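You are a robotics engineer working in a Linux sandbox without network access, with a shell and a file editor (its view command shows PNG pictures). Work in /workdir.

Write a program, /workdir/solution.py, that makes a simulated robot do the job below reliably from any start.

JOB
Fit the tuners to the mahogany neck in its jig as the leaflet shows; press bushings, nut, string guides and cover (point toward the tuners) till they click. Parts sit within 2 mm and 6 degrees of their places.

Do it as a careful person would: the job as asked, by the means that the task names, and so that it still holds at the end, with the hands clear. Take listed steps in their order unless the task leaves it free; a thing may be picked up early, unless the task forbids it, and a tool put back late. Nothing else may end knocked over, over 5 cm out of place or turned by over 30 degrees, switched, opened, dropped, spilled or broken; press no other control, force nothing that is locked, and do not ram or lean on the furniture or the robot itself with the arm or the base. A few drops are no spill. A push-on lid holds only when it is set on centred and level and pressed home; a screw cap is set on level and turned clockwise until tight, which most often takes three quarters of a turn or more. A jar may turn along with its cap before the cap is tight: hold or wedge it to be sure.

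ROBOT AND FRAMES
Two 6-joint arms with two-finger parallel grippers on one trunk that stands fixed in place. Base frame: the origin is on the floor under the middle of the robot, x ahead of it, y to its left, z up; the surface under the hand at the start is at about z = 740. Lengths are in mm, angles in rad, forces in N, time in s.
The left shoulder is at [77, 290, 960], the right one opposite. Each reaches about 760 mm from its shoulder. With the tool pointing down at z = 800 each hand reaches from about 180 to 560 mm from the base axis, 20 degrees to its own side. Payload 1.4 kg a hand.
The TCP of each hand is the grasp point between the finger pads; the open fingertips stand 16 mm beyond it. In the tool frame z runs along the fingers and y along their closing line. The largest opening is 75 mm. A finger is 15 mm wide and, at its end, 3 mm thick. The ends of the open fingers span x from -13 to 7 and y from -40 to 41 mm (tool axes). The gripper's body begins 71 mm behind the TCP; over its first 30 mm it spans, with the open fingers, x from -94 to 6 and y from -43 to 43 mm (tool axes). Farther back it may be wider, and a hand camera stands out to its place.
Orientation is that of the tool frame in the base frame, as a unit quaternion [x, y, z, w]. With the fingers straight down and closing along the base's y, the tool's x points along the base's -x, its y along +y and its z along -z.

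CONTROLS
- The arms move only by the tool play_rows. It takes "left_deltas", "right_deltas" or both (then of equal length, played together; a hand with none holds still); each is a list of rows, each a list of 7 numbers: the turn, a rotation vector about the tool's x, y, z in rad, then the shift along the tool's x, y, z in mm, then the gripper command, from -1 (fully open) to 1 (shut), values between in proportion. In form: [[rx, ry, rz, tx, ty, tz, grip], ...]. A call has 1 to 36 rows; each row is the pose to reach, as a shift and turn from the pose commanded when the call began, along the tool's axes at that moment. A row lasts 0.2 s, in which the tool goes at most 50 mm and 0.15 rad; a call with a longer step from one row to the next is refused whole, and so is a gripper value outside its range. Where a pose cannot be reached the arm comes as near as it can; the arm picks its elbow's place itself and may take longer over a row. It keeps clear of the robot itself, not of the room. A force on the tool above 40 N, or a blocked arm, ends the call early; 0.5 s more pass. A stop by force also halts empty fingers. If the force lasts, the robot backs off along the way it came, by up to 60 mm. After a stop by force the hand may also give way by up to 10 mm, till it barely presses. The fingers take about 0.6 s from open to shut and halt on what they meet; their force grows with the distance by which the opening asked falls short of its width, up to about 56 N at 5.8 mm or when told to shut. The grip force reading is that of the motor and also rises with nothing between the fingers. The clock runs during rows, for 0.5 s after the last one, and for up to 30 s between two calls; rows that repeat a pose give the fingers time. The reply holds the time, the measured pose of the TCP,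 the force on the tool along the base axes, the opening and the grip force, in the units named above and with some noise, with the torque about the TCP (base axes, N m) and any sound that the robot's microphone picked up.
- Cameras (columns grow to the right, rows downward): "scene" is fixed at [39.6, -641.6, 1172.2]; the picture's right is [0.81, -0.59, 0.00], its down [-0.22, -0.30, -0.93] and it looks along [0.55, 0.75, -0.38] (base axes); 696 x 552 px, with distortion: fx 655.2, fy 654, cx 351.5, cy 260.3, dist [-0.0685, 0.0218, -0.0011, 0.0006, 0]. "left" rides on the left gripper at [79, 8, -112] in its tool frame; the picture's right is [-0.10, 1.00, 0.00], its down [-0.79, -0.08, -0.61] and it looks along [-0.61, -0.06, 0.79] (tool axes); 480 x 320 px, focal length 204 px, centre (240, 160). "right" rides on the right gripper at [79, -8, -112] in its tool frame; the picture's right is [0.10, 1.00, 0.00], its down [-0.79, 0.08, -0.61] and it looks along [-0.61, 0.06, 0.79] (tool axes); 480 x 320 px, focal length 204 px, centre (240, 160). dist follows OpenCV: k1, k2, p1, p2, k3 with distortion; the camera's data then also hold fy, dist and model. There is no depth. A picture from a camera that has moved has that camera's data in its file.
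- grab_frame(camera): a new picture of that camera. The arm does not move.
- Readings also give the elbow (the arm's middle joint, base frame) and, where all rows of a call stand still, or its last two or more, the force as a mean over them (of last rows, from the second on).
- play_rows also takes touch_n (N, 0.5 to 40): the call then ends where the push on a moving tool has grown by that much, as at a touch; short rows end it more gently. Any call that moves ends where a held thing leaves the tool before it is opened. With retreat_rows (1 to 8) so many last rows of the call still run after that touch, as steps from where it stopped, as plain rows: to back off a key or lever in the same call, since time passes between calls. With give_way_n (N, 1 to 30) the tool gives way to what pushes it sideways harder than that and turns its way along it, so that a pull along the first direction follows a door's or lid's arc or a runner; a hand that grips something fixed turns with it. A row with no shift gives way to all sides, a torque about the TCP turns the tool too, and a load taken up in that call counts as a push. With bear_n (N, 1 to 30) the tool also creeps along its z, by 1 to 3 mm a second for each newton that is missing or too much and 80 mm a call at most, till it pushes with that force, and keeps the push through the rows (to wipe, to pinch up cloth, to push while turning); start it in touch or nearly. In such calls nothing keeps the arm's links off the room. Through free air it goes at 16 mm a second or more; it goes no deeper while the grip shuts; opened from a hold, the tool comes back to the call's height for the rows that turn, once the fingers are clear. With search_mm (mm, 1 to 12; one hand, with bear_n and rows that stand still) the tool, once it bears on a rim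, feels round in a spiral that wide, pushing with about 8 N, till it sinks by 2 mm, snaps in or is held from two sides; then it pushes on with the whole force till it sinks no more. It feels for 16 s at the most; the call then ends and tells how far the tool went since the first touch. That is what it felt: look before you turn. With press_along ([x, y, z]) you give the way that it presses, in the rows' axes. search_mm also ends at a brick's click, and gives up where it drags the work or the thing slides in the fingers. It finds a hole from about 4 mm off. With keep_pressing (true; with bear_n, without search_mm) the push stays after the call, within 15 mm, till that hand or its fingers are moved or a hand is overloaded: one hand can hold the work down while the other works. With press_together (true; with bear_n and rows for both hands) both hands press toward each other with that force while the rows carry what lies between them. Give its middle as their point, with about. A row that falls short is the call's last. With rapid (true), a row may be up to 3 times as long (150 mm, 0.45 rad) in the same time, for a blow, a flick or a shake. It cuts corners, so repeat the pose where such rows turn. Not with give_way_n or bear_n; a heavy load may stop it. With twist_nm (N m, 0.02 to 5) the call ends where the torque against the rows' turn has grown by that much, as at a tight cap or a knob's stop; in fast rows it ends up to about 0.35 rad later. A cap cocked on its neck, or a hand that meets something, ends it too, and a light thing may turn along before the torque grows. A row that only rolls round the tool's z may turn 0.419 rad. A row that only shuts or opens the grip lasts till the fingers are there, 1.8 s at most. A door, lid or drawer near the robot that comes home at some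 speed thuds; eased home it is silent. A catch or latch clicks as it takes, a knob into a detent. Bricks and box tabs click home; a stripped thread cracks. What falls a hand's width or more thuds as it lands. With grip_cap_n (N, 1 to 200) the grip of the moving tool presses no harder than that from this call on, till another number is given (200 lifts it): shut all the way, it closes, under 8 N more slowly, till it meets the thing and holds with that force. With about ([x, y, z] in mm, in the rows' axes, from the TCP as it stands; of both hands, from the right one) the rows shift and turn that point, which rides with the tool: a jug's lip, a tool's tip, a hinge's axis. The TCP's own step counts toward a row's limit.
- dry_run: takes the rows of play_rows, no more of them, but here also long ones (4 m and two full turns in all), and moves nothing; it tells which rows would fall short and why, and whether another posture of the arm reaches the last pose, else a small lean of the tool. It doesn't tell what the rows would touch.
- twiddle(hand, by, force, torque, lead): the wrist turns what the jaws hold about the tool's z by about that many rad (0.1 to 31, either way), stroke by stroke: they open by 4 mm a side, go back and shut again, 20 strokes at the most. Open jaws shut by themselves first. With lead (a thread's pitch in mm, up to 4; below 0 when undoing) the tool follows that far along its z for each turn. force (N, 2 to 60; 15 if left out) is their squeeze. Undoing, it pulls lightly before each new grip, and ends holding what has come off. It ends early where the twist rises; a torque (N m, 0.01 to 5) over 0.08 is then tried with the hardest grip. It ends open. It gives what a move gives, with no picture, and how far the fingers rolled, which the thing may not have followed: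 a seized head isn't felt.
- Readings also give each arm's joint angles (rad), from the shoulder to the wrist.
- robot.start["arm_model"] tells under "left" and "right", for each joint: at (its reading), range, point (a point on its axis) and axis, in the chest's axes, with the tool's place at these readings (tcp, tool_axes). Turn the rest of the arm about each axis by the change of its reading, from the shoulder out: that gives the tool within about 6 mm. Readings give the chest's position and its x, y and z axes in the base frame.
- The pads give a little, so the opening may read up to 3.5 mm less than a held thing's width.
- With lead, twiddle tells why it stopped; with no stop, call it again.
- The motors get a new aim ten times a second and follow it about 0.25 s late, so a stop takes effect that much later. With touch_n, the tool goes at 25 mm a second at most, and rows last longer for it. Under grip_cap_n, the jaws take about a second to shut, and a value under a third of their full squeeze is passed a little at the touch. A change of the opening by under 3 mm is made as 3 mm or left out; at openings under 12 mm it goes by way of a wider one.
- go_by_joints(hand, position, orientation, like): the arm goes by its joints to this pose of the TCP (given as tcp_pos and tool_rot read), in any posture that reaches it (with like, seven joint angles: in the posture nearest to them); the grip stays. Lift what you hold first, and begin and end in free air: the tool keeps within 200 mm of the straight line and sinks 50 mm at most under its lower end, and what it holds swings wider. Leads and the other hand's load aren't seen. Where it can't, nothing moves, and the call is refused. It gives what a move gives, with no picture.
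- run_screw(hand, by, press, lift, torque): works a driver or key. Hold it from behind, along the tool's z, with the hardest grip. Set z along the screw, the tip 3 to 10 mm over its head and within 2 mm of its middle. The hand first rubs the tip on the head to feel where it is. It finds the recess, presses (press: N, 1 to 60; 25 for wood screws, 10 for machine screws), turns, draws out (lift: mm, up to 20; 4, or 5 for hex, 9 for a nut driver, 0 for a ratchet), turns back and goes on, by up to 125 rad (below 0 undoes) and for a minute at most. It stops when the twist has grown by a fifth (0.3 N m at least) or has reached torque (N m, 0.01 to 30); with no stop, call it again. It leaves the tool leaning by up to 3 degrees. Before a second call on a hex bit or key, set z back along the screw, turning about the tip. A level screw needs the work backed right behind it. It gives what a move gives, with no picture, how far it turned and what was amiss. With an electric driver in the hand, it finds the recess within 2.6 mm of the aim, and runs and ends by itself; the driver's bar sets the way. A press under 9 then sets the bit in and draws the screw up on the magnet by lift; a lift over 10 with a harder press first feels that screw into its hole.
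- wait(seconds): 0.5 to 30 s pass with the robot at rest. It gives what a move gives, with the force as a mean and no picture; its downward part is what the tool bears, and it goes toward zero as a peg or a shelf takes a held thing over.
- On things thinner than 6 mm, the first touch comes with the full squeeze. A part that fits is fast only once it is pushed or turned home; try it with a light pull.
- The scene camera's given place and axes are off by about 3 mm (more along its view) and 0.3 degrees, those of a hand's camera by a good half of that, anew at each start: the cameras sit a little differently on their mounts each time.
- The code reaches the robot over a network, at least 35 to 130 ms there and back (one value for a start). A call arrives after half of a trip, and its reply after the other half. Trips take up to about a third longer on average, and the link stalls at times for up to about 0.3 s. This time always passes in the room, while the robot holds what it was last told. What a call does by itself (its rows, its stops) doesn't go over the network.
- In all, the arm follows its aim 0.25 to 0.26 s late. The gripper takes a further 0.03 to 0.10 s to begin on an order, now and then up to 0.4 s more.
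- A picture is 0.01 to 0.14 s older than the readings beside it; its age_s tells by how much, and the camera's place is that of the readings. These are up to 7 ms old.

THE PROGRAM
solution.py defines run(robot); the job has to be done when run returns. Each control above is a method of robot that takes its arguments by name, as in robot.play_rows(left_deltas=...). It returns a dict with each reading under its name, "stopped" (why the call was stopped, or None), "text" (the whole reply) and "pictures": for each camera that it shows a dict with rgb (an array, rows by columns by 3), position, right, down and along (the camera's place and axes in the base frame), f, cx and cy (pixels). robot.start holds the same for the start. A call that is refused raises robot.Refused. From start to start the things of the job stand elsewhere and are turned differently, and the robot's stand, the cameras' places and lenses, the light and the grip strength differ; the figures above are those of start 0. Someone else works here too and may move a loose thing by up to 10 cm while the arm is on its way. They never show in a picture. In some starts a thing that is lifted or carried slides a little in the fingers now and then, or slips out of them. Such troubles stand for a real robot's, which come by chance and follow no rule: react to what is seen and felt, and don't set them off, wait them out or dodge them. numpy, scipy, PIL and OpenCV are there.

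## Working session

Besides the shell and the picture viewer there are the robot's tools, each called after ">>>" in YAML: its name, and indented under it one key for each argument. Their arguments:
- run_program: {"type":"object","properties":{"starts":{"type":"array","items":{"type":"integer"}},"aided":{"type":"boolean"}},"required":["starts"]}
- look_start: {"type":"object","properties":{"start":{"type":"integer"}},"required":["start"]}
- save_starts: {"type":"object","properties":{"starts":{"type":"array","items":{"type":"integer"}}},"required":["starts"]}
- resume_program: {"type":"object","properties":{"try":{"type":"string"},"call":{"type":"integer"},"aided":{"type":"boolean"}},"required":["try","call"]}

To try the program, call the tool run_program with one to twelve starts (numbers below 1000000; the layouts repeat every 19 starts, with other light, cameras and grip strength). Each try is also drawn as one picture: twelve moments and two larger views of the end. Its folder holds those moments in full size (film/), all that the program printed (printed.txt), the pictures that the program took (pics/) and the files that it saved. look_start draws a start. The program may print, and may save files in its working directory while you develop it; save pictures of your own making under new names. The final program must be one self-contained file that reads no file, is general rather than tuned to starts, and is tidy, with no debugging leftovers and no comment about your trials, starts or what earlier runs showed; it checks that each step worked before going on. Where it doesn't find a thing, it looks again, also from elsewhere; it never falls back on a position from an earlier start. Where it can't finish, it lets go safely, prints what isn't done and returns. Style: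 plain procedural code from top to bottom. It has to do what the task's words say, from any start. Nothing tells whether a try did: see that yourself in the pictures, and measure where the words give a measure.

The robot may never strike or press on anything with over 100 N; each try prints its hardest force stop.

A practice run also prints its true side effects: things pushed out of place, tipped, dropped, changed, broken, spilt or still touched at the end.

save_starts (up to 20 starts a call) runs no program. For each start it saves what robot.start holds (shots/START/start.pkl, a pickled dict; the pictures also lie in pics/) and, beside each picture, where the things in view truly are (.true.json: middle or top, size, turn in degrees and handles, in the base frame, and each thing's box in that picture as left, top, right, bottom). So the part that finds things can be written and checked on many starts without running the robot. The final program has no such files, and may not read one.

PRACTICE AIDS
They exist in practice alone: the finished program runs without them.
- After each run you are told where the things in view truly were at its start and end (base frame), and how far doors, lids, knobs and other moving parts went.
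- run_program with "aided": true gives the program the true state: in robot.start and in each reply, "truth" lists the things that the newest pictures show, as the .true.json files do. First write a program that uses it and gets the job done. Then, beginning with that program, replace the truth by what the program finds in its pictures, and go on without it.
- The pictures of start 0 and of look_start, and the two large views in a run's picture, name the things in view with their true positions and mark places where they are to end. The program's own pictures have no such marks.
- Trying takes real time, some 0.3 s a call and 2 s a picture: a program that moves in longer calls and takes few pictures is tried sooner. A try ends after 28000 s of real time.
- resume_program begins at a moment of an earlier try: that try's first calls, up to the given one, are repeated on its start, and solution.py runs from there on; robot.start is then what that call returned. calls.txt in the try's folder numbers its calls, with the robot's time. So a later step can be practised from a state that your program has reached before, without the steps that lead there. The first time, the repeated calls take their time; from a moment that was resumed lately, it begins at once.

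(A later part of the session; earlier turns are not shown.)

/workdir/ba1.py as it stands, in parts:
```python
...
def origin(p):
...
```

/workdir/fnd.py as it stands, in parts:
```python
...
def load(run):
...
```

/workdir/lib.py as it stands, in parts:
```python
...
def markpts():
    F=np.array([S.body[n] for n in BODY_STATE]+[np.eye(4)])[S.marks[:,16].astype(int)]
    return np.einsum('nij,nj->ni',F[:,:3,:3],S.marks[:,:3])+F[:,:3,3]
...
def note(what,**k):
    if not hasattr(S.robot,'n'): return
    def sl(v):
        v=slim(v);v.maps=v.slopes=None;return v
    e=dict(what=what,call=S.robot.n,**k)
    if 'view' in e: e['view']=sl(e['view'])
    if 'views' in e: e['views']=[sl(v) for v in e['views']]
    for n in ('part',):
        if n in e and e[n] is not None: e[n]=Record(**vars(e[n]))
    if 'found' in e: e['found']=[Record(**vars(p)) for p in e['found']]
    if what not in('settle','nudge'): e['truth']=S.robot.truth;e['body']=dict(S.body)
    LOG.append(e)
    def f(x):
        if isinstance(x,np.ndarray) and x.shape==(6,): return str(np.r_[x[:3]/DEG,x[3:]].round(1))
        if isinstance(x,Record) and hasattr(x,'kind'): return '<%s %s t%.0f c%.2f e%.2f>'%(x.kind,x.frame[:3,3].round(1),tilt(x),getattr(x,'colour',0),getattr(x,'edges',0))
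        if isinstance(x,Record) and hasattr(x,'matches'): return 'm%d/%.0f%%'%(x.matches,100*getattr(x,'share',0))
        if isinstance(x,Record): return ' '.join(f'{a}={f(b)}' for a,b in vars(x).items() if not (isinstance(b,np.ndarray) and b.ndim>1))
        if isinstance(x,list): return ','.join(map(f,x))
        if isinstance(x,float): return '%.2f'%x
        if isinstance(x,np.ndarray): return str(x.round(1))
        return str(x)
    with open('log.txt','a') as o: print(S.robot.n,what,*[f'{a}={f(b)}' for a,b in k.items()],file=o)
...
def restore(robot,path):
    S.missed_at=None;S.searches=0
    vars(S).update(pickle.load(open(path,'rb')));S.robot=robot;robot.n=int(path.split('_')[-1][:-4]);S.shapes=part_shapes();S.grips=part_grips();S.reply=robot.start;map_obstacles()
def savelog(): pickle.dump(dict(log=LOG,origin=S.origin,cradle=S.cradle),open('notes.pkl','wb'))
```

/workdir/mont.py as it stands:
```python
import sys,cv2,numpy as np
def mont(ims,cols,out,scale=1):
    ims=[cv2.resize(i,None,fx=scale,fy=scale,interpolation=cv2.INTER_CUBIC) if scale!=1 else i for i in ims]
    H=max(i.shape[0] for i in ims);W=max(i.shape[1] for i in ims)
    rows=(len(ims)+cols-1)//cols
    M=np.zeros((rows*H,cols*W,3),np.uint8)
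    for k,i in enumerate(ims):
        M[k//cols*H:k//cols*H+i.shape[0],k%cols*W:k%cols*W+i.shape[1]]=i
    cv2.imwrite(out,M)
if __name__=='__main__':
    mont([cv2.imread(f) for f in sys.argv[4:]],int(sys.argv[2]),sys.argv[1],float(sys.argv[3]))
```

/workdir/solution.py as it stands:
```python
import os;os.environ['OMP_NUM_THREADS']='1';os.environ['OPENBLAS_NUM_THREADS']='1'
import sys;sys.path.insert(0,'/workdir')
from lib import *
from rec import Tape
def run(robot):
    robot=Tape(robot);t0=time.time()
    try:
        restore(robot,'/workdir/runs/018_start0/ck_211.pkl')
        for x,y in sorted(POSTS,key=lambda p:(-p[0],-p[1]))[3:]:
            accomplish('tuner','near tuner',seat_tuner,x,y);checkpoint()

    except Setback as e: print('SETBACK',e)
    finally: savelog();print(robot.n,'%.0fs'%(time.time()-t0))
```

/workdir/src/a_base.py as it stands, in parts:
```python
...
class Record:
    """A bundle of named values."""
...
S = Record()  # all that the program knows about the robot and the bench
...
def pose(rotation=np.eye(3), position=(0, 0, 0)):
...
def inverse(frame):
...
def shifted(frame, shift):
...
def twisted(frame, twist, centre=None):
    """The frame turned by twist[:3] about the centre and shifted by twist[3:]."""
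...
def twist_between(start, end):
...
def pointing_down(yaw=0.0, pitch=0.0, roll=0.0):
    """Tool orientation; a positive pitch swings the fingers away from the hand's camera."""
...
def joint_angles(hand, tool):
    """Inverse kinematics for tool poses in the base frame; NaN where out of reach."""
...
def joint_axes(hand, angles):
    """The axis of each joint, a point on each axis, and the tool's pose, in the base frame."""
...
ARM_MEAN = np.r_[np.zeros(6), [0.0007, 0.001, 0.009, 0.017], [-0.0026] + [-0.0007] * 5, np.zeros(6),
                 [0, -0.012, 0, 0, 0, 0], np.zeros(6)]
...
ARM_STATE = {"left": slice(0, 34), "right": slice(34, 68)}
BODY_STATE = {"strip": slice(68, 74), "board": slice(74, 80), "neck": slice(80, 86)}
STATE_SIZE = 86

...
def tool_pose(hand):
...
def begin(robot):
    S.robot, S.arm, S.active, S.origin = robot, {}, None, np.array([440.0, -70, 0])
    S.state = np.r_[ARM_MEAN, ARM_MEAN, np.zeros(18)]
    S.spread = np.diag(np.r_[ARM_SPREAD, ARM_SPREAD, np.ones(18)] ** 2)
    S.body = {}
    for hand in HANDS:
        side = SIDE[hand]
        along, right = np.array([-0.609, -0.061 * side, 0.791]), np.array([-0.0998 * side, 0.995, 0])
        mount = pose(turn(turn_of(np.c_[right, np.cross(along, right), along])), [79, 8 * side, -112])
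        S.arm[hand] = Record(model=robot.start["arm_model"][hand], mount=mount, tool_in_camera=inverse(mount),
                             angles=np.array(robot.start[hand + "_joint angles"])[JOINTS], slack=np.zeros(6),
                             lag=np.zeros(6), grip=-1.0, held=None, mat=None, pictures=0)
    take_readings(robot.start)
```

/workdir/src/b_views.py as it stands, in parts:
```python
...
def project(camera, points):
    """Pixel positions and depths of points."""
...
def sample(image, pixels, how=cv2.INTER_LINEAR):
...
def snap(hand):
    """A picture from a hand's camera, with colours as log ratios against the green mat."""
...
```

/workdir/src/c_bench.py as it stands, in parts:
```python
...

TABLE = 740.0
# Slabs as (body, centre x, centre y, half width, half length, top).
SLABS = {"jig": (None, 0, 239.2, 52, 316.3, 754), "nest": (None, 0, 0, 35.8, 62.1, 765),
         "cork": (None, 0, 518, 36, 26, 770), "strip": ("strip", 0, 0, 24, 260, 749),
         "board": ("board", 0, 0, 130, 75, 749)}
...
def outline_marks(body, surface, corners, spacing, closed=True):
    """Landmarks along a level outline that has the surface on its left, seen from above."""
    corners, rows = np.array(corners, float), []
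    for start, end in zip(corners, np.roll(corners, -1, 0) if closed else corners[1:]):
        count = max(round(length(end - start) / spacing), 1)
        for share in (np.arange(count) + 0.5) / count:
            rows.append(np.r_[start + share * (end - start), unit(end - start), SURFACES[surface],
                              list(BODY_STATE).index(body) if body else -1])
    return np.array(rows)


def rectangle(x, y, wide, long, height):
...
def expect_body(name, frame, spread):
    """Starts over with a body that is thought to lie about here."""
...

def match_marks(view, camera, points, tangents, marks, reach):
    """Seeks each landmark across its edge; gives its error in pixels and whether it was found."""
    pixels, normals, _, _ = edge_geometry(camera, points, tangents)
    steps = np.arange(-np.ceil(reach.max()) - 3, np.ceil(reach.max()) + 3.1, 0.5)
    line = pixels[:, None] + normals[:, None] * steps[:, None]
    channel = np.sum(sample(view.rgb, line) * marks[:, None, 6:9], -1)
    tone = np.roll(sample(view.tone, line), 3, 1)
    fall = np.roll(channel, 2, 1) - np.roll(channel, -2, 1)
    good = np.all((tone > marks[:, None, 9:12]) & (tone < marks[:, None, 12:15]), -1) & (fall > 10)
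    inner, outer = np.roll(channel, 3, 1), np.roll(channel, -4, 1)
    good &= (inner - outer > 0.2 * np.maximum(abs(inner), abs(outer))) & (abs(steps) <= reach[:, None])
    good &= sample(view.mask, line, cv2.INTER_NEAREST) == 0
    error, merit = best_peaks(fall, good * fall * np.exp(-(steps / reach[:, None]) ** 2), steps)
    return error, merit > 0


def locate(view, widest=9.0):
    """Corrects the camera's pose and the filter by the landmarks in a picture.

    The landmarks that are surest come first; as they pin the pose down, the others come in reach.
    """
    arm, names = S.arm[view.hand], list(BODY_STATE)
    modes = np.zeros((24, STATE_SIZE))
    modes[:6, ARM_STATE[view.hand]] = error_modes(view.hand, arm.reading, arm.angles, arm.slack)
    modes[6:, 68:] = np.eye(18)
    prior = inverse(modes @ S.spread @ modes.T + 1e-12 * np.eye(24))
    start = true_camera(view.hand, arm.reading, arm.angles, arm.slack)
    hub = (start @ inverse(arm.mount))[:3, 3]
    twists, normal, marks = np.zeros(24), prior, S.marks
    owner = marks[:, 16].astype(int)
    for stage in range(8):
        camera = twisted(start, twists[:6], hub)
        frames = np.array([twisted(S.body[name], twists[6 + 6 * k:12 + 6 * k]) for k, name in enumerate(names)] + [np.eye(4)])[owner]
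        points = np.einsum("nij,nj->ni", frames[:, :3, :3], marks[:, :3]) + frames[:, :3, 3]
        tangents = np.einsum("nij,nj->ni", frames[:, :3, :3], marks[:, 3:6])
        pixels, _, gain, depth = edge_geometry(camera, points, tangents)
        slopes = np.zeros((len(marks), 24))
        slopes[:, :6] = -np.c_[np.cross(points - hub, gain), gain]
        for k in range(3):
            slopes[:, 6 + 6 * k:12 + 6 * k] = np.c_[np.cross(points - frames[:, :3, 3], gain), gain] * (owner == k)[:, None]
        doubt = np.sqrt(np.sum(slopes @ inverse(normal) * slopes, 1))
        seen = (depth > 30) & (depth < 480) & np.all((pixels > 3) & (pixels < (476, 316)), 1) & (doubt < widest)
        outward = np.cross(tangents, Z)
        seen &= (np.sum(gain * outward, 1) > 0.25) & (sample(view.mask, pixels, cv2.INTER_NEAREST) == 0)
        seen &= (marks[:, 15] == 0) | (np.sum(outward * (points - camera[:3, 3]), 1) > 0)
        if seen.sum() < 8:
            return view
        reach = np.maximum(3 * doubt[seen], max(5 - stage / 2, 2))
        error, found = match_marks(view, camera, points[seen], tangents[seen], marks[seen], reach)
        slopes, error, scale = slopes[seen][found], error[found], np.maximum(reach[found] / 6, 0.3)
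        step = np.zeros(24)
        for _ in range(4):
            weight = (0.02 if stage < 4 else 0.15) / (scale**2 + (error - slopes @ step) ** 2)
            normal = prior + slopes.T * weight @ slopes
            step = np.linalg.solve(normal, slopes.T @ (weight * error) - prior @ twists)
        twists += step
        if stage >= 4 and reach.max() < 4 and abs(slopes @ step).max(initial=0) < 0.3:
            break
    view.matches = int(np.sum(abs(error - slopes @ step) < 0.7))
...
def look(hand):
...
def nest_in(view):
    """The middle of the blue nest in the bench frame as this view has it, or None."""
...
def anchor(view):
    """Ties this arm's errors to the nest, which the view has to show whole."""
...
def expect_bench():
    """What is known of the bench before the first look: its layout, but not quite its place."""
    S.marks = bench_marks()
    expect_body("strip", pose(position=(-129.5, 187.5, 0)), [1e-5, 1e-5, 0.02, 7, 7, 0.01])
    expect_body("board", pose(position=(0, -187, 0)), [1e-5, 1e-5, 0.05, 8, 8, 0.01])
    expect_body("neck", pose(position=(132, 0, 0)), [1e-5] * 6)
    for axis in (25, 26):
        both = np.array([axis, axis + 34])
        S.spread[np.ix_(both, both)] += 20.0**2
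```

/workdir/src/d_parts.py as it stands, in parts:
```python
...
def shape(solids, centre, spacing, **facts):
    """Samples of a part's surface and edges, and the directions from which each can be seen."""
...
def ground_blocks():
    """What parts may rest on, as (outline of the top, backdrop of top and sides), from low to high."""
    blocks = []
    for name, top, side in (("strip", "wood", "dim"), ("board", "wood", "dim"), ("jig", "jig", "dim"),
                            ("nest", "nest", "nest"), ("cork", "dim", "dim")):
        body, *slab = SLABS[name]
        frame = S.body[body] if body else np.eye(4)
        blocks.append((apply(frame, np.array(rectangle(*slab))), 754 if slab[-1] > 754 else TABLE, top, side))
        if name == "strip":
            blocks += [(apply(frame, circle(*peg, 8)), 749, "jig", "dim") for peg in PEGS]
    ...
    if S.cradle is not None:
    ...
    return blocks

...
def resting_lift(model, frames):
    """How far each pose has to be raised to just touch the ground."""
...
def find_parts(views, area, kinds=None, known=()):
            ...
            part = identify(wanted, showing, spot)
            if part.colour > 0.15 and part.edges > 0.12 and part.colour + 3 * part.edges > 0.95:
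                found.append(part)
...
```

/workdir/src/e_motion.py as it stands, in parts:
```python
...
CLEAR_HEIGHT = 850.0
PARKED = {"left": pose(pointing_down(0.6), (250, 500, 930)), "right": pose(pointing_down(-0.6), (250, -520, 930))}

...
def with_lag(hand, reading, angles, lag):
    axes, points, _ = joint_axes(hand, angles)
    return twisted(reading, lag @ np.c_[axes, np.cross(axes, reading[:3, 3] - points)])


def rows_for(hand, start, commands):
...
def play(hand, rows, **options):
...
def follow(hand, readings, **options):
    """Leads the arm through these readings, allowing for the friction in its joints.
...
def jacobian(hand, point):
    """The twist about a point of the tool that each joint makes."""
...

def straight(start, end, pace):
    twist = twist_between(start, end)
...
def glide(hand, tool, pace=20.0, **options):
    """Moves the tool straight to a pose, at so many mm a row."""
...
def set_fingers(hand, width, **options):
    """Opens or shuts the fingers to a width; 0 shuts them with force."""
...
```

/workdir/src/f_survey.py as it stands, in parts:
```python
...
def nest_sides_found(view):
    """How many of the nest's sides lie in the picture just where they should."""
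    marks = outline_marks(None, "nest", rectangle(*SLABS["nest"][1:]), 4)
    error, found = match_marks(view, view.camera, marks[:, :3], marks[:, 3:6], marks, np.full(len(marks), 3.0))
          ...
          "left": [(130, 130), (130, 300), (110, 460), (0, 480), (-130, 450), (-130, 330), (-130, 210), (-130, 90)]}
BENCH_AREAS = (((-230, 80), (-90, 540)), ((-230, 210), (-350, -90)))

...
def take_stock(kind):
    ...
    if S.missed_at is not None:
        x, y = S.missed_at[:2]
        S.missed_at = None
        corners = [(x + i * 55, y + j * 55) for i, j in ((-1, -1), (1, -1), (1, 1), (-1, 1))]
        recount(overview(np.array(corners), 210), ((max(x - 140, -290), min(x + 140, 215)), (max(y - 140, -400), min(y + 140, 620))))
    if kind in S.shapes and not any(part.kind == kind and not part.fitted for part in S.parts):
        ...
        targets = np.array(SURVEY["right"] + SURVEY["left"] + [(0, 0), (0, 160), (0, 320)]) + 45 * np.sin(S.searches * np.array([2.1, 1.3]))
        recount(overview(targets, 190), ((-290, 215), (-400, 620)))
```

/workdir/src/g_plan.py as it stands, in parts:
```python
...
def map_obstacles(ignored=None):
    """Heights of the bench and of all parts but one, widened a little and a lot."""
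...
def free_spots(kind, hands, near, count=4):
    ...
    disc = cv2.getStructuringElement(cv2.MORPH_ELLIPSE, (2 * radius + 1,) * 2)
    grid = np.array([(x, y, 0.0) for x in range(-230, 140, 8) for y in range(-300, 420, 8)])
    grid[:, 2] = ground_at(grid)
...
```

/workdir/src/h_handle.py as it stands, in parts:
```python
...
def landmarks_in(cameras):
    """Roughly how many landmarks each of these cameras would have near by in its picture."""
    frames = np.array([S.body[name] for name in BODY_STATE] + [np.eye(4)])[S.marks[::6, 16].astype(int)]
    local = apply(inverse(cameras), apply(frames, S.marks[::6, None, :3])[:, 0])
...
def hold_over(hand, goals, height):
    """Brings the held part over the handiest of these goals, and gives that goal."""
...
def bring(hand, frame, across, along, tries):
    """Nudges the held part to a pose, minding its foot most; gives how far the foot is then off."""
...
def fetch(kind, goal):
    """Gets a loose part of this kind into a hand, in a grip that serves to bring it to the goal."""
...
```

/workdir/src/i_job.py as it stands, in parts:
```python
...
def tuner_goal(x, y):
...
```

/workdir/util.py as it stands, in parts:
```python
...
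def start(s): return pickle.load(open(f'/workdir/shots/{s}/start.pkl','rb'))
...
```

```bash
cd /workdir; sed -n '/^233 shut/,/^277 /p' runs/020_start0/log.txt | grep -v nudge | cut -c1-150 | head -48; python show.py 020 held 233 290; cp v/a.png v/b.png; FULL=1 python show.py 020 309,329 
```

```text
233 shut miss=[-0.1  0.1  0.2  0.6  0.1  0.1] width=4.70
235 held view=m68/79% part=<near tuner [ -25.7 -221.3  773.6] t0 c0.52 e0.05> change=[-0.   0.1  0.  -0.2  0.  -0. ] gain=0.16 slid=[ -0.6 -20.9  -0.3
241 settle miss=[-0.1  2.   0.8] across=2 q3=1.17
242 held view=m252/85% part=<near tuner [-21.4  37.8 771.3] t1 c0.77 e0.40> change=[ 1.2  0.2  0.4 -0.3 -0.2 -0.1] gain=0.06 slid=[-0.4 20.6 -2.6  2.2
243 settle miss=[-1.3 -1.7  0.2] across=0.60 q3=1.14
244 settle miss=[ 0.5  0.4 -0.1] across=0.60 q3=1.13
245 settle miss=[0.4 0.9 1. ] across=0.60 q3=1.13
246 settle miss=[ 1.1 -0.1  0.4] across=0.60 q3=1.13
247 settle miss=[-0.3 -0.2  0.1] across=0.60 q3=1.13
248 settle miss=[-1.5 -1.6 -4.2] across=0.60 q3=1.13
249 settle miss=[-1.4 -1.1 -1.1] across=0.60 q3=1.13
250 settle miss=[-1.7 -1.  -3.7] across=0.50 q3=1.13
251 settle miss=[-2.8  0.3 -3.4] across=0.50 q3=1.12
252 settle miss=[-2.9  0.2 -3.4] across=0.50 q3=1.12
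252 seated off=[ 2.9 -0.2  3.4]
254 held view=m242/87% part=<near tuner [-20.4  41.2 763.2] t1 c0.67 e0.52> change=[ 1.8  0.3  0.4 -0.1 -0.4 -0.1] gain=0.01 slid=[ 1.4  0.4  0.1  0.6
255 settle miss=[ 0.4 -1.1  3.2] across=0.60 q3=1.11
256 settle miss=[ 0.8 -1.1 -1.7] across=0.60 q3=1.11
257 settle miss=[ 0.7 -1.1 -1.5] across=0.60 q3=1.12
258 settle miss=[0.8 0.5 0.8] across=0.60 q3=1.14
259 settle miss=[0.5 0.9 1. ] across=0.60 q3=1.14
260 settle miss=[-0.2 -0.5 -3.4] across=0.60 q3=1.15
261 settle miss=[-0.8 -1.4 -2.5] across=0.60 q3=1.15
262 settle miss=[-0.8 -2.1 -3.7] across=0.50 q3=1.16
263 settle miss=[-1.  -2.1 -3.6] across=0.50 q3=1.18
264 settle miss=[-1.1 -2.  -3.4] across=0.50 q3=1.20
264 seated off=[1.1 2.  3.4]
266 held view=m250/87% part=<near tuner [-21.7  38.4 766.7] t2 c0.66 e0.40> change=[-1.4  0.  -0.8  0.5  0.1  0.2] gain=0.03 slid=[-1.6  0.9 -0.6  0.6
267 settle miss=[ 0.8  2.9 -0.4] across=0.60 q3=1.19
268 settle miss=[-0.6  0.9 -2.8] across=0.60 q3=1.18
269 settle miss=[-1.2  0.1 -1.8] across=0.60 q3=1.19
270 settle miss=[-0.3  1.4  0.6] across=0.60 q3=1.20
271 settle miss=[0.1 1.1 1.5] across=0.60 q3=1.22
272 settle miss=[-0.9 -0.9 -4.2] across=0.60 q3=1.22
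273 settle miss=[ 0.1 -1.8 -1.5] across=0.60 q3=1.23
274 settle miss=[-0.3 -1.8 -3.7] across=0.50 q3=1.25
275 settle miss=[-0.2 -1.6 -3.8] across=0.50 q3=1.23
276 settle miss=[-0.6 -1.3 -3.4] across=0.50 q3=1.21
276 seated off=[0.6 1.3 3.4]
278 held view=m251/87% part=<near tuner [-21.5  39.6 765.7] t2 c0.67 e0.49> change=[-2.  -0.  -1.1  0.4  0.2  0.1] gain=-0.02 slid=[-0.1 11.9 -1.2  2.
279 settle miss=[ 0.2 -0.2  0.6] across=0.60 q3=1.19
280 settle miss=[-0.5  0.8 -3.1] across=0.60 q3=1.22
281 settle miss=[-0.4  0.4 -3. ] across=0.60 q3=1.23
282 settle miss=[-0.8 -1.6 -3.7] across=0.50 q3=1.25
283 settle miss=[-1.5 -1.2 -2.4] across=0.50 q3=1.26
284 settle miss=[-1.7 -0.9 -2.5] across=0.50 q3=1.26
284 seated off=[1.7 0.9 2.5]
286 held view=m254/86% part=<near tuner [-21.2  41.9 765.3] t1 c0.66 e0.47> change=[-2.  -0.1 -1.4  0.   0.3  0.1] gain=0.03 slid=[-0.2 11.5 -1.3  2. 
```

View /workdir/v/b.png

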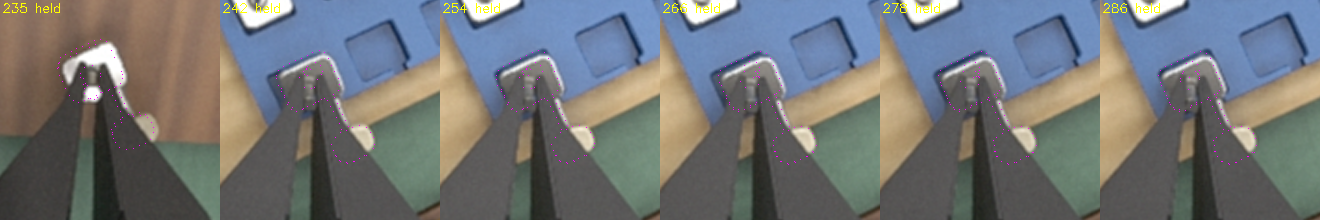

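View /workdir/v/a.png

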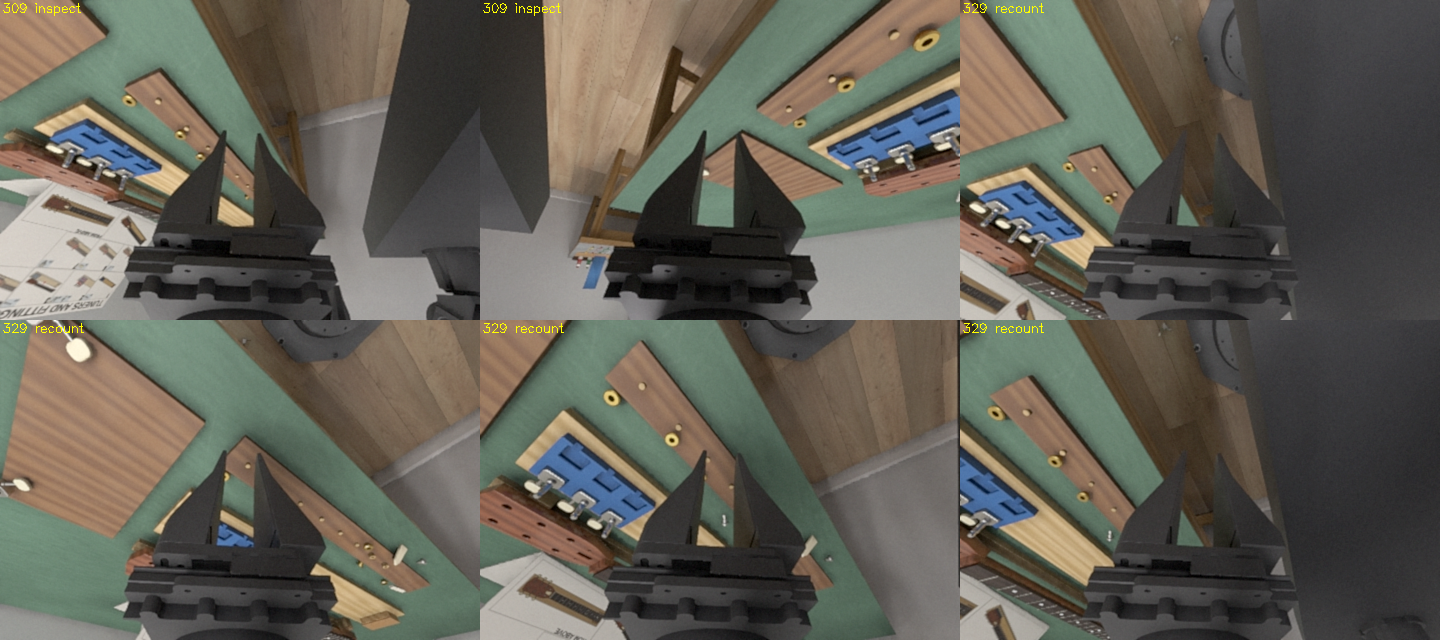

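```bash
cd /workdir
cat > t.py <<'E'
from lib import *
for s in range(19):
    st=start(s);cur={}
    begin(Record(start=st,grab_frame=lambda camera:{'pictures':{camera:st['pictures'][camera]}}));expect_bench()
    out=[]
    for h in ('right','left'):
        v=snap(h);n=nest_in(v)
        if n is None: continue
        if not out: S.origin=S.origin+n;v=snap(h)
        anchor(v)
        g=np.stack(np.meshgrid(np.arange(-420,-100,2.),np.arange(-300,500,10.),indexing='ij'),-1);P=np.dstack([g,g[...,0]*0+740])
        uv,d=project(v.camera,P);ok=(sample(v.mask,uv,0)==0)&(d>20);t=sample(v.tone,uv)
        green=ok&(abs(t[...,0])<.12)&(abs(t[...,1])<.12)
        e=[]
        for k in range(green.shape[1]):
            i=np.argmax(green[:,k])
            if green[:,k].any() and i>3 and ok[i-3,k]: e.append(g[i,k,0])
        out.append((v.matches,len(e),np.percentile(e,[10,50]).round() if e else None))
    print(s,S.origin.round(),out,S.body['strip'][0,3].round())
E
python t.py
python mk.py 018_start0/ck_211 <<'E'
import lib
lib.see_held=lambda v:None
goal=tuner_goal(-21,40);hand=fetch('near tuner',goal);hold_over(hand,goal[None],13);arm=S.arm[hand]
for d in [(2.8,0),(0,2.8),(-2.2,-2.2),(0,0)]:
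    bring(hand,shifted(goal,np.r_[d,9]),0.7,1.5,6)
    T=tool_pose(hand);f0=arm.force
    play(hand,[[0,0,0,0,0,0,1]]*2,bear_n=6,search_mm=5,press_along=(T[:3,:3].T@-Z).tolist())
    note('search',d=d,start=twist_between(goal,T@arm.held.frame),end=twist_between(goal,tool_pose(hand)@arm.held.frame),f=arm.force-f0,t=S.reply['time_s'],w=arm.width)
    v=look(hand);note('pic',view=v,part=Record(kind='near tuner',frame=tool_pose(hand)@arm.held.frame))
    glide(hand,shifted(goal,14*Z)@inverse(arm.held.frame),4)
E
```

```text
0 [480. -30.   0.] [(333, 58, array([-210., -210.])), (322, 64, array([-210., -210.]))] -130.0
1 [383.  31.   0.] [(421, 0, None), (477, 5, array([-132., -102.]))] -130.0
2 [ 321. -177.    0.] [(427, 33, array([-102., -102.])), (475, 25, array([-102., -102.]))] -130.0
3 [440. -10.   0.] [(441, 5, array([-168., -102.])), (501, 12, array([-210., -210.]))] -130.0
4 [394. -22.   0.] [(431, 16, array([-112., -110.])), (511, 25, array([-112., -110.]))] -138.0
5 [ 444. -111.    0.] [(501, 41, array([-212., -210.])), (453, 65, array([-210., -210.]))] -130.0
6 [480. -35.   0.] [(400, 54, array([-210., -210.])), (458, 25, array([-210., -210.]))] -130.0
7 [442. -92.   0.] [(373, 66, array([-212., -210.])), (489, 12, array([-210., -210.]))] -141.0
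8 [392.  -6.   0.] [(406, 8, array([-212., -159.])), (485, 15, array([-108., -106.]))] -133.0
9 [564. -88.   0.] [(90, 42, array([-212., -210.]))] -124.0
10 [451.  -4.   0.] [(361, 64, array([-210., -210.])), (477, 23, array([-210., -210.]))] -130.0
11 [495.  11.   0.] [(114, 28, array([-204., -202.])), (264, 69, array([-212., -208.]))] -126.0
12 [514. -35.   0.] [(289, 61, array([-210., -208.]))] -129.0
13 [541. -25.   0.] [(93, 34, array([-210., -210.])), (255, 77, array([-212., -210.]))] -129.0
14 [528. -42.   0.] [(91, 35, array([-210., -208.])), (209, 80, array([-214., -210.]))] -129.0
15 [ 375. -175.    0.] [(467, 1, array([-102., -102.])), (473, 15, array([-210., -210.]))] -130.0
16 [561. -57.   0.] [(330, 67, array([-210., -210.]))] -129.0
17 [425. -84.   0.] [(409, 72, array([-210., -210.])), (494, 37, array([-210., -210.]))] -129.0
18 [444. -20.   0.] [(452, 57, array([-210., -210.])), (479, 0, None)] -130.0
```

>>> resume_program:
  try: "runs/018_start0"
  call: 211
  aided: true

```text
start 0: the program ran to its end; ended at 412 s after 65 calls; force stops 0; side effects: tn tuner4 is still touched; picture: runs/021_start0/film.png
truly, at the start (base frame, mm): mahogany neck middle [605.0, 210.0, 777.0], turned -89.0 degrees; bass side tuner middle [390.0, -178.0, 767.0], turned -9.0 degrees; bass side tuner middle [501.0, -172.0, 767.0], turned 24.0 degrees; bass side tuner middle [565.0, -140.0, 767.0], turned -104.0 degrees; treble side tuner middle [362.0, -264.0, 767.0], turned -27.0 degrees; treble side tuner middle [474.0, -252.0, 767.0], turned -153.0 degrees; treble side tuner middle [578.0, -270.0, 767.0], turned 39.0 degrees; tuner bushing middle [352.0, 190.0, 753.0], turned 86.0 degrees; tuner bushing middle [398.0, 351.0, 744.0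], turned 168.0 degrees; tuner bushing middle [396.0, -75.0, 744.0], turned -90.0 degrees; tuner bushing middle [382.0, 43.0, 753.0], turned 158.0 degrees; tuner bushing middle [392.0, 246.0, 746.0], turned 94.0 degrees; tuner bushing middle [375.0, -12.0, 753.0], turned -56.0 degrees; bone nut middle [395.0, 410.0, 742.0], turned 178.0 degrees; truss rod cover middle [332.0, 259.0, 751.0], turned 0.0 degrees; string guide middle [317.0, 328.0, 744.0], turned 25.0 degrees
truly, at the end (base frame, mm): mahogany neck middle [605.0, 210.0, 777.0], turned -89.0 degrees; bass side tuner middle [524.0, -60.0, 777.0], turned -90.0 degrees; bass side tuner middle [524.0, -20.0, 777.0], turned -90.0 degrees; bass side tuner middle [524.0, 21.0, 777.0], turned -89.0 degrees; treble side tuner middle [362.0, -264.0, 767.0], turned -27.0 degrees; treble side tuner middle [464.0, 19.0, 783.0], turned 89.0 degrees; treble side tuner middle [578.0, -270.0, 767.0], turned 39.0 degrees; tuner bushing middle [352.0, 190.0, 753.0], turned 86.0 degrees; tuner bushing middle [398.0, 351.0, 744.0], turned 168.0 degrees; tuner bushing middle [396.0, -75.0, 744.0], turned -90.0 degrees; tuner bushing middle [382.0, 43.0, 753.0], turned 158.0 degrees; tuner bushing middle [392.0, 246.0, 746.0], turned 94.0 degrees; tuner bushing middle [375.0, -12.0, 753.0], turned -56.0 degrees; bone nut middle [395.0, 410.0, 742.0], turned 178.0 degrees; truss rod cover middle [332.0, 259.0, 751.0], turned 0.0 degrees; string guide middle [317.0, 328.0, 744.0], turned 25.0 degrees
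276 82s
```

```bash
cd /workdir; cat runs/021_start0/log.txt | grep -v 'nudge\|settle\|held' | cut -c1-330 | head -60; python show.py 021 pic
```

```text
220 inspect views=m244/66%,m274/70% part=<near tuner [ -25.3 -222.1  749.1] t0 c0.78 e0.47> found=<near tuner [ -25.4 -221.6  749.2] t0 c0.77 e0.43>
220 plan move=hand=right width=5.80 direct=True cost=1.76
227 before view=m68/82% part=<near tuner [ -25.3 -222.1  749.2] t1 c0.97 e0.50> change=[ 0.1 -0.2 -0.   0.2 -0.5 -0. ]
233 shut miss=[ 0.4  0.2 -0.1  0.1  0.2 -0.1] width=4.70
247   >> play_rows the right tool went since the first touch: [-2.6, -2.3, -0.8]
247 search d=(2.8, 0) start=[-0.5 -0.1 -0.1  2.5  0.6  9.6] end=[ 0.9 -6.5  0.3  5.7  1.7  2.5] f=[1.1 0.3 5.7] t=326.10 w=4.70
248 pic view=m120/41% part=<near tuner [-14.4  41.7 762.5] t7 c0.00 e0.00>
256   >> play_rows the right tool went since the first touch: [0.5, -1.9, 0.1]
256 search d=(0, 2.8) start=[-0.3  0.3 -0.1 -1.5  3.1  6.9] end=[ 3.3 -7.3 -0.3  6.   7.6  4.5] f=[-0.5 -1.   7. ] t=354.00 w=4.70
257 pic view=m109/36% part=<near tuner [-14.5  47.3 764.1] t8 c0.00 e0.00>
265   >> play_rows the right tool went since the first touch: [-0.3, 0.4, 0.0]
265 search d=(-2.2, -2.2) start=[ 0.   1.2 -0.4 -3.5 -1.2  3.6] end=[-0.7 -1.9 -0.1 -1.8 -2.  -2. ] f=[-4.7 -5.9  7.1] t=381.60 w=4.70
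266 pic view=m87/32% part=<near tuner [-23.5  39.5 757.1] t2 c0.00 e0.00>
274   >> play_rows the right tool went since the first touch: [-0.3, -1.4, 0.1]
274 search d=(0, 0) start=[-0.5  0.4 -0.3 -0.4 -4.   7.5] end=[ 2.9 -6.6  0.2 11.1  0.7  4.5] f=[0.7 2.1 6.8] t=410.10 w=4.70
275 pic view=m118/38% part=<near tuner [-10.4  41.5 764.9] t7 c0.00 e0.00>
```

View /workdir/v/a.png

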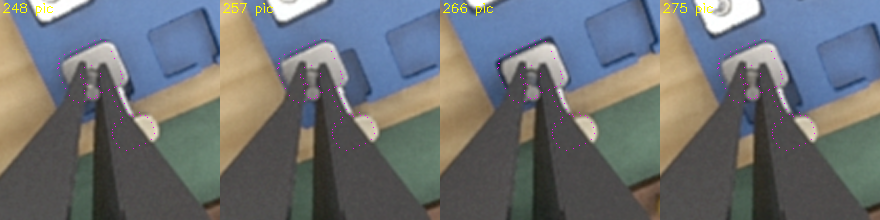

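```bash
cd /workdir
python mk.py - <<'E'
h='left';arm=S.arm[h];D=[];cmd=[arm.reading.copy()];rng=np.random.default_rng(0)
def go(T,tag,n=None,grip=1):
    rows=straight(cmd[0],T,15) if n is None else [twisted(cmd[0],twist_between(cmd[0],T)*(k+1)/n) for k in range(n)]
    arm.grip=grip;r=play(h,rows_for(h,cmd[0],rows+[T]*3));cmd[0]=T
    D.append(dict(tag=tag,cmd=T,read=arm.reading.copy(),q=arm.angles.copy(),F=np.array(r[h+'_ft_force']),M=np.array(r[h+'_moment']),stop=r['stopped']))
for yaw,pitch,roll,y in((-.2,.17,0,200),(-.6,.5,.15,250)):
    T=pose(pointing_down(yaw,pitch,roll),(490,y,850));go(T,'move')
    for k in range(14): go(twisted(T,np.r_[rng.normal(0,.005,3),rng.normal(0,2,3)]),'air',2)
    T=shifted(T,-68*Z);go(T,'move')
    for k in range(14): go(shifted(T,-3*(k+1)*Z),'press',2)
    go(shifted(T,70*Z),'move')
pickle.dump((D,arm.model),open('D.pkl','wb'))
E
```

```text
(no output)
```

>>> run_program:
  starts: [0]
  aided: true

```text
start 0: the program crashed; ended at 107 s after 62 calls; force stops 0; side effects: none; picture: runs/022_start0/film.png
truly, at the start (base frame, mm): mahogany neck middle [605.0, 210.0, 777.0], turned -89.0 degrees; bass side tuner middle [390.0, -178.0, 767.0], turned -9.0 degrees; bass side tuner middle [501.0, -172.0, 767.0], turned 24.0 degrees; bass side tuner middle [565.0, -140.0, 767.0], turned -104.0 degrees; treble side tuner middle [362.0, -264.0, 767.0], turned -27.0 degrees; treble side tuner middle [474.0, -252.0, 767.0], turned -153.0 degrees; treble side tuner middle [578.0, -270.0, 767.0], turned 39.0 degrees; tuner bushing middle [352.0, 190.0, 753.0], turned 86.0 degrees; tuner bushing middle [398.0, 351.0, 744.0], turned 168.0 degrees; tuner bushing middle [396.0, -75.0, 744.0], turned -90.0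 degrees; tuner bushing middle [382.0, 43.0, 753.0], turned 158.0 degrees; tuner bushing middle [392.0, 246.0, 746.0], turned 94.0 degrees; tuner bushing middle [375.0, -12.0, 753.0], turned -56.0 degrees; bone nut middle [395.0, 410.0, 742.0], turned 178.0 degrees; truss rod cover middle [332.0, 259.0, 751.0], turned 0.0 degrees; string guide middle [317.0, 328.0, 744.0], turned 25.0 degrees
truly, at the end (base frame, mm): mahogany neck middle [605.0, 210.0, 777.0], turned -89.0 degrees; bass side tuner middle [390.0, -178.0, 767.0], turned -9.0 degrees; bass side tuner middle [501.0, -172.0, 767.0], turned 24.0 degrees; bass side tuner middle [565.0, -140.0, 767.0], turned -104.0 degrees; treble side tuner middle [362.0, -264.0, 767.0], turned -27.0 degrees; treble side tuner middle [474.0, -252.0, 767.0], turned -153.0 degrees; treble side tuner middle [578.0, -270.0, 767.0], turned 39.0 degrees; tuner bushing middle [352.0, 190.0, 753.0], turned 86.0 degrees; tuner bushing middle [398.0, 351.0, 744.0], turned 168.0 degrees; tuner bushing middle [396.0, -75.0, 744.0], turned -90.0 degrees; tuner bushing middle [382.0, 43.0, 753.0], turned 158.0 degrees; tuner bushing middle [392.0, 246.0, 746.0], turned 94.0 degrees; tuner bushing middle [375.0, -12.0, 753.0], turned -56.0 degrees; bone nut middle [395.0, 410.0, 742.0], turned 178.0 degrees; truss rod cover middle [332.0, 259.0, 751.0], turned 0.0 degrees; string guide middle [317.0, 328.0, 744.0], turned 25.0 degrees
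Traceback (most recent call last):
  File "solution.py", line 23, in run
    finally: savelog();print(robot.n,'%.0fs'%(time.time()-t0))
             ~~~~~~~^^
  File "/workdir/lib.py", line 95, in savelog
    def savelog(): pickle.dump(dict(log=LOG,origin=S.origin,cradle=S.cradle),open('notes.pkl','wb'))
                                                                   ^^^^^^^^
AttributeError: 'Record' object has no attribute 'cradle'
```

```bash
cd /workdir; cat runs/022_start0/log.txt | head; cat > t.py <<'E'
from lib import *
D,model=pickle.load(open('runs/022_start0/D.pkl','rb'));S.arm={'left':Record(model=model)}
L=[];Tq=[]
for d in D:
    q=joint_angles('left',d['read']);c=joint_angles('left',d['cmd']);ax,pt,_=joint_axes('left',q)
    J=np.c_[ax,np.cross(ax,d['read'][:3,3]-pt)/1000];tau=-J@np.r_[d['M'],d['F']]
    L.append(c-q);Tq.append(tau)
    if d['tag']!='air' or len(L)<9: print(d['tag'],d['read'][:3,3],d['F'],((c-q)*1e3).round().astype(int),tau.round(2))
L=np.array(L);Tq=np.array(Tq)
for j in range(6):
    p=np.polyfit(L[:,j],Tq[:,j],1);print(j,p,'res mrad',np.std(Tq[:,j]-np.polyval(p,L[:,j]))/p[0]*1e3)
E
python t.py
```

```text
move [485.4 200.2 850.7] [-2.4  1.3  0.2] [ -4  16 -24   4  -7  -3] [ 0.34 -0.19 -0.75 -0.63 -0.16  0.01]
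air [488.  198.8 852.4] [-3.   0.3 -0.5] [ -4  12 -14   4  -7   1] [-0.16 -0.57 -1.07 -0.77  0.03 -0.03]
air [487.5 198.5 852.3] [-3.2  1.5 -0.1] [-1  8 -5  3 -3 -4] [ 0.33 -0.4  -1.07 -0.84 -0.12  0.03]
air [489.8 197.8 852.2] [ 1.4 -0.5  1. ] [-5  5  3  0 -9 -2] [-0.07  0.58  0.69  0.36  0.01 -0.01]
air [492.1 197.7 853.1] [-2.9  0.2  0.4] [ -3  13 -13   8  -1  -2] [-0.2  -0.08 -0.71 -0.65  0.08 -0.03]
air [488.4 198.5 849.7] [ 1.8  0.5 -0.5] [ -1 -11  15 -13   0  -2] [ 0.39 -0.06  0.35  0.37 -0.14  0.05]
air [489.3 200.  847.7] [ 0.1  0.7 -0.8] [-3 -3 -6  3 -4 -4] [ 0.32 -0.35 -0.22 -0.02 -0.16  0.03]
air [490.  198.8 849.6] [-2.4 -0.5 -0.2] [  1   6 -24  14  -1   2] [-0.46 -0.29 -0.69 -0.51  0.15 -0.04]
move [492.  199.7 788.9] [0.1 0.2 0.6] [ 0 15  3 -7 -3 -7] [ 0.12  0.23  0.13 -0.02 -0.03 -0.01]
press [492.5 199.7 786.3] [-0.6  0.   0.7] [  0  12  10 -13  -3  -6] [-0.05  0.17 -0.07 -0.16 -0.02 -0.01]
press [492.6 199.6 783.1] [-0.2  0.   1.3] [  0  11  10 -13  -3  -7] [-0.03  0.51  0.22 -0.05  0.02  0.01]
press [492.5 199.4 779.1] [-0.1 -1.2  1.2] [  0  10   9 -10  -3  -7] [-0.53  0.55  0.34  0.05  0.18 -0.05]
press [492.5 199.2 775.9] [-0.5 -0.6  0.7] [ -1   8  12 -13  -2  -5] [-0.29  0.22  0.02 -0.1   0.11 -0.05]
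press [493.1 199.1 774.3] [ 1.  -0.1  0.9] [ -1  12  10 -11  -3  -6] [ 0.1   0.56  0.55  0.23 -0.04 -0.03]
press [493.4 199.3 771.2] [0.  0.  1.4] [  0  11  12 -12  -3  -5] [ 0.02  0.55  0.27 -0.04 -0.06 -0.01]
press [492.3 199.5 769. ] [ 1.  -0.4  3.1] [ -1  17   4 -10  -3  -5] [-0.06  1.48  1.05  0.23  0.01 -0.02]
press [492.4 199.7 768.8] [-1.5 -0.5  3.8] [  0  22   6 -18  -3  -6] [-0.41  1.38  0.39 -0.3   0.08  0.02]
press [492.3 199.4 768.6] [-2.8  1.1  4.8] [ -1  28   8 -25  -3  -5] [ 0.2   1.45 -0.03 -0.74 -0.07  0.01]
press [492.4 199.6 768.5] [-2.1  0.5  6.5] [  0  34  10 -33  -3  -5] [ 0.05  2.33  0.65 -0.54 -0.03 -0.03]
press [492.2 199.5 768.4] [-3.5  0.   8.5] [  0  39  14 -44  -3  -5] [-0.34  2.93  0.64 -0.85  0.14 -0.04]
press [492.2 199.5 768.3] [-2.9  0.   9.4] [  0  45  15 -51  -3  -5] [-0.27  3.41  1.04 -0.72  0.1  -0.04]
press [492.3 199.5 768.2] [-3.4  0.8 10.5] [  0  51  17 -59  -3  -5] [ 0.02  3.72  1.02 -0.9   0.02 -0.02]
press [492.3 199.8 768. ] [-4.   0.6 11.6] [  0  57  18 -66  -2  -4] [-0.15  4.12  1.09 -1.01  0.03  0.01]
move [486.1 200.6 842.4] [ 0.1 -0.1 -0.4] [ -1 -14 -16  10  -3  -4] [-0.01 -0.11 -0.02  0.07  0.01 -0.02]
move [489.5 249.1 845.5] [ 2.7 -0.9 -0.3] [ -4 -16   9  -7  -6  -5] [-0.21  0.19  0.89  0.61  0.08 -0.01]
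move [492.3 249.2 787.7] [-0.4 -0.1  0.9] [-1 12  4 -6  0  0] [-0.06  0.26  0.04 -0.06  0.02 -0.01]
press [493.  249.2 784.7] [ 0.2 -0.3  0.8] [-1 11  5 -4  0 -2] [-0.15  0.35  0.29  0.1   0.05  0.03]
press [492.9 249.3 781.7] [0.9 0.6 1.4] [-1 12  4 -4  0 -2] [ 0.28  0.76  0.74  0.34 -0.13  0.09]
press [492.2 249.8 778.1] [-0.4  0.   0.9] [ 0 11  5 -8  0 -1] [-0.03  0.31  0.09 -0.01  0.04 -0.01]
press [493.1 249.9 775.5] [-0.4  0.7  0.5] [ 1 11  4 -3  0 -2] [ 0.27  0.1  -0.08 -0.09 -0.1   0.03]
press [493.  249.8 772. ] [0.7 0.2 1.6] [ 1 10  3 -1  0 -3] [ 0.11  0.75  0.66  0.26 -0.02  0.02]
press [492.2 249.4 769. ] [-1.3 -0.9  1.7] [-1 11  5 -7 -1 -2] [-0.46  0.45 -0.06 -0.15  0.18 -0.05]
press [493.2 249.4 766.3] [-0.6 -0.4  0.9] [ 0 11  4 -3  0 -2] [-0.18  0.24 -0.02 -0.08  0.06 -0.04]
press [493.6 249.2 765.9] [-0.8  0.   2.6] [ 0 18  5 -9  0 -2] [-0.06  0.9   0.33  0.02  0.05 -0.  ]
press [494.6 249.4 765.8] [-2.2  0.3  4.7] [ 1 25  4 -9  2 -1] [ 0.01  1.5   0.3  -0.12 -0.01 -0.  ]
press [494.6 249.3 765.6] [-3.5  0.7  7.2] [  1  33   5 -18   2  -1] [ 0.15  2.29  0.43 -0.19 -0.07 -0.03]
press [495.8 249.2 765.6] [-3.6  0.4  7.7] [ -1  40   9 -26  -2  -2] [-0.02  2.46  0.5  -0.19 -0.   -0.02]
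press [496.9 249.2 765. ] [-5.1  1.5  9.8] [  1  46   8 -25   1  -1] [ 0.38  3.03  0.39 -0.36 -0.18  0.02]
press [499.1 249.1 765. ] [-5.6  0.6 11.2] [  0  52   9 -24  -2   0] [-0.    3.54  0.6  -0.32 -0.01 -0.07]
press [501.  248.6 764.7] [-6.9  0.8 12.5] [ -1  58   9 -21  -3  -3] [-0.01  3.84  0.41 -0.48 -0.04 -0.03]
move [486.9 250.4 843.6] [ 0.9  0.1 -1.3] [ -1 -16  -9   7  -3  -2] [ 0.07 -0.39 -0.03  0.14  0.01  0.02]
0 [35.42  0.02] res mrad 6.380680669953616
1 [56.03  0.09] res mrad 10.534571773706228
2 [37.46  0.16] res mrad 10.505890423465978
3 [12.13 -0.  ] res mrad 31.42407408566357
4 [-2.84 -0.01] res mrad -31.51528749801028
5 [2.07 0.  ] res mrad 16.763370824572828cat: runs/022_start0/log.txt: No such file or directory
```

```bash
cd /workdir; python - <<'E'
p='src/a_base.py';s=open(p).read()
s=s.replace('''BODY_STATE = {"strip": slice(68, 74), "board": slice(74, 80), "neck": slice(80, 86)}
STATE_SIZE = 86''','''BODY_STATE = {"strip": slice(68, 74), "board": slice(74, 80), "neck": slice(80, 86), "jig": slice(86, 92)}
STATE_SIZE = 92''')
s=s.replace("np.r_[ARM_MEAN, ARM_MEAN, np.zeros(18)]","np.r_[ARM_MEAN, ARM_MEAN, np.zeros(24)]").replace("np.ones(18)] ** 2","np.ones(24)] ** 2")
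open(p,'w').write(s)
p='src/c_bench.py';s=open(p).read()
s=s.replace('''TABLE = 740.0''','''TABLE, TABLE_FRONT = 740.0, -210.0''')
s=s.replace('(None, 0, 239.2','("jig", 0, 239.2').replace('(None, 0, 0, 35.8','("jig", 0, 0, 35.8').replace('(None, 0, 518','("jig", 0, 518')
s=s.replace("list(BODY_STATE).index(body) if body else -1","list(BODY_STATE).index(body)")
s=s.replace("np.zeros((24, STATE_SIZE))","np.zeros((30, STATE_SIZE))").replace("np.eye(18)","np.eye(24)").replace("1e-12 * np.eye(24))","1e-12 * np.eye(30))")
s=s.replace("twists, normal, marks = np.zeros(24)","twists, normal, marks = np.zeros(30)").replace(" for k, name in enumerate(names)] + [np.eye(4)])[owner]"," for k, name in enumerate(names)])[owner]")
s=s.replace("np.zeros((len(marks), 24))","np.zeros((len(marks), 30))").replace("        for k in range(3):\n            slopes","        for k in range(4):\n            slopes").replace("step = np.zeros(24)","step = np.zeros(30)")
s=s.replace('''    expect_body("neck", pose(position=(132, 0, 0)), [1e-5] * 6)
''','''    expect_body("neck", pose(position=(132, 0, 0)), [1e-5] * 6)
    expect_body("jig", np.eye(4), [1e-5] * 6)
''')
s=s.replace('''def match_marks(''','''def disturb(name, shift, yaw):
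    """Allows that a body may have been pushed about by so much."""
    part = BODY_STATE[name]
    S.spread[part, part] += np.diag(np.square([0, 0, yaw, shift, shift, 0]))


def match_marks(''')
open(p,'w').write(s)
p='src/d_parts.py';s=open(p).read()
s=s.replace("frame = S.body[body] if body else np.eye(4)","frame = S.body[body]")
s=s.replace('''    blocks = []
    for name, top''','''    blocks = [(np.array(rectangle(x, 0, 1000, 2000, TABLE)), TABLE, "any", "any") for x in (TABLE_FRONT - 998, 1215)]
    for name, top''')
s=s.replace("            if part.colour > 0.15 and","            if abs(resting_lift(S.shapes[part.kind], part.frame)) < 4 and part.colour > 0.15 and")
open(p,'w').write(s)
p='src/f_survey.py';s=open(p).read()
s=s.replace('outline_marks(None, "nest"','outline_marks("jig", "nest"').replace("(((-230, 80), (-90, 540)), ((-230, 210), (-350, -90)))","(((TABLE_FRONT, 80), (-90, 540)), ((TABLE_FRONT, 210), (-350, -90)))")
s=s.replace("max(x - 140, -290)","max(x - 140, TABLE_FRONT)").replace("((-290, 215), (-400, 620))","((TABLE_FRONT, 215), (-400, 620))")
s=s.replace("        x, y = S.missed_at[:2]\n","        x, y = np.clip(S.missed_at[:2], [-90, -280], [110, 480])\n")
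open(p,'w').write(s)
p='src/g_plan.py';s=open(p).read()
s=s.replace("range(-230, 140, 8)","range(int(TABLE_FRONT) + radius + 15, 140, 8)")
open(p,'w').write(s)
p='src/h_handle.py';s=open(p).read()
s=s.replace("for name in BODY_STATE] + [np.eye(4)])","for name in BODY_STATE])")
open(p,'w').write(s)
p='src/e_motion.py';s=open(p).read()
s=s.replace('''    axes, points, _ = joint_axes(hand, angles)
    return twisted(reading, lag @ np.c_[axes, np.cross(axes, reading[:3, 3] - points)])
''','''    """The command that lies ahead of a reading by these joint angles."""
    return joint_axes(hand, angles + lag)[2] @ inverse(joint_axes(hand, angles)[2]) @ reading
''')
s=s.replace('''def straight(''','''def press(hand, point, forces):
    """Pushes straight down through a point of the tool, harder each time, until something clicks.

    Each joint is wound up by just the torque that it has to bear, so that the soft wrist doesn't fold.
    """
    arm = S.arm[hand]
    start, angles, strain = arm.reading, arm.angles, -jacobian(hand, point)[5] / STIFFNESS
    command, clicked = with_lag(hand, start, angles, arm.lag), False
    for force in forces:
        target = with_lag(hand, start, angles, arm.lag + force * strain)
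        reply = play(hand, rows_for(hand, command, straight(command, target, 6) + [target] * 2))
        command, clicked = target, "click" in reply["text"]
        note("press", force=force, read=arm.force, moved=twist_between(start @ pose(position=point), arm.reading @ pose(position=point)))
        if clicked or reply["stopped"]:
            break
    deepest = tool_pose(hand)
    if not reply["stopped"]:
        play(hand, rows_for(hand, command, straight(command, arm.reading, 10)))
    arm.lag = np.zeros(6)
    return clicked, deepest


def straight(''')
s=s.replace('''PARKED =''','''STIFFNESS = np.array([80, 80, 80, 10, 10, 10]) * 1e3  # of the joints, in N mm a rad
PARKED =''',1)
open(p,'w').write(s)
p='lib.py';s=open(p).read()
s=s.replace("cradle=S.cradle)","cradle=getattr(S,'cradle',None))").replace("for n in BODY_STATE]+[np.eye(4)])","for n in BODY_STATE])")
s=s.replace("S.reply=robot.start;map_obstacles()","""S.reply=robot.start
    if len(S.state)==86:
        S.state=np.r_[S.state,np.zeros(6)];P=np.eye(92)*1e-10;P[:86,:86]=S.spread;S.spread=P;S.body['jig']=np.eye(4);S.marks[S.marks[:,16]<0,16]=3
    map_obstacles()""")
s=s.replace("not in('settle','nudge')","not in('settle','nudge','press')")
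open(p,'w').write(s)
E
python mk.py - <<'E'
h='left';arm=S.arm[h];S.origin=np.zeros(3);S.body={}
set_fingers(h,0)
for yaw,pitch,roll,y in((-.2,.17,0,200),(-.6,.5,.15,250),(.9,.3,0,300),(-.2,-.1,-.2,150)):
    T=pose(pointing_down(yaw,pitch,roll),(490,y,830));follow(h,straight(arm.reading,T,20))
    follow(h,straight(arm.reading,shifted(T,-55*Z),10))
    follow(h,straight(arm.reading,shifted(T,-66*Z),2))
    note('at',z=arm.reading[2,3],q=arm.angles[2])
    press(h,16*Z,(3,10,20,30));note('off',z=arm.reading[2,3],f=arm.force)
    follow(h,straight(arm.reading,T,10))
E
```

```text
(no output)
```

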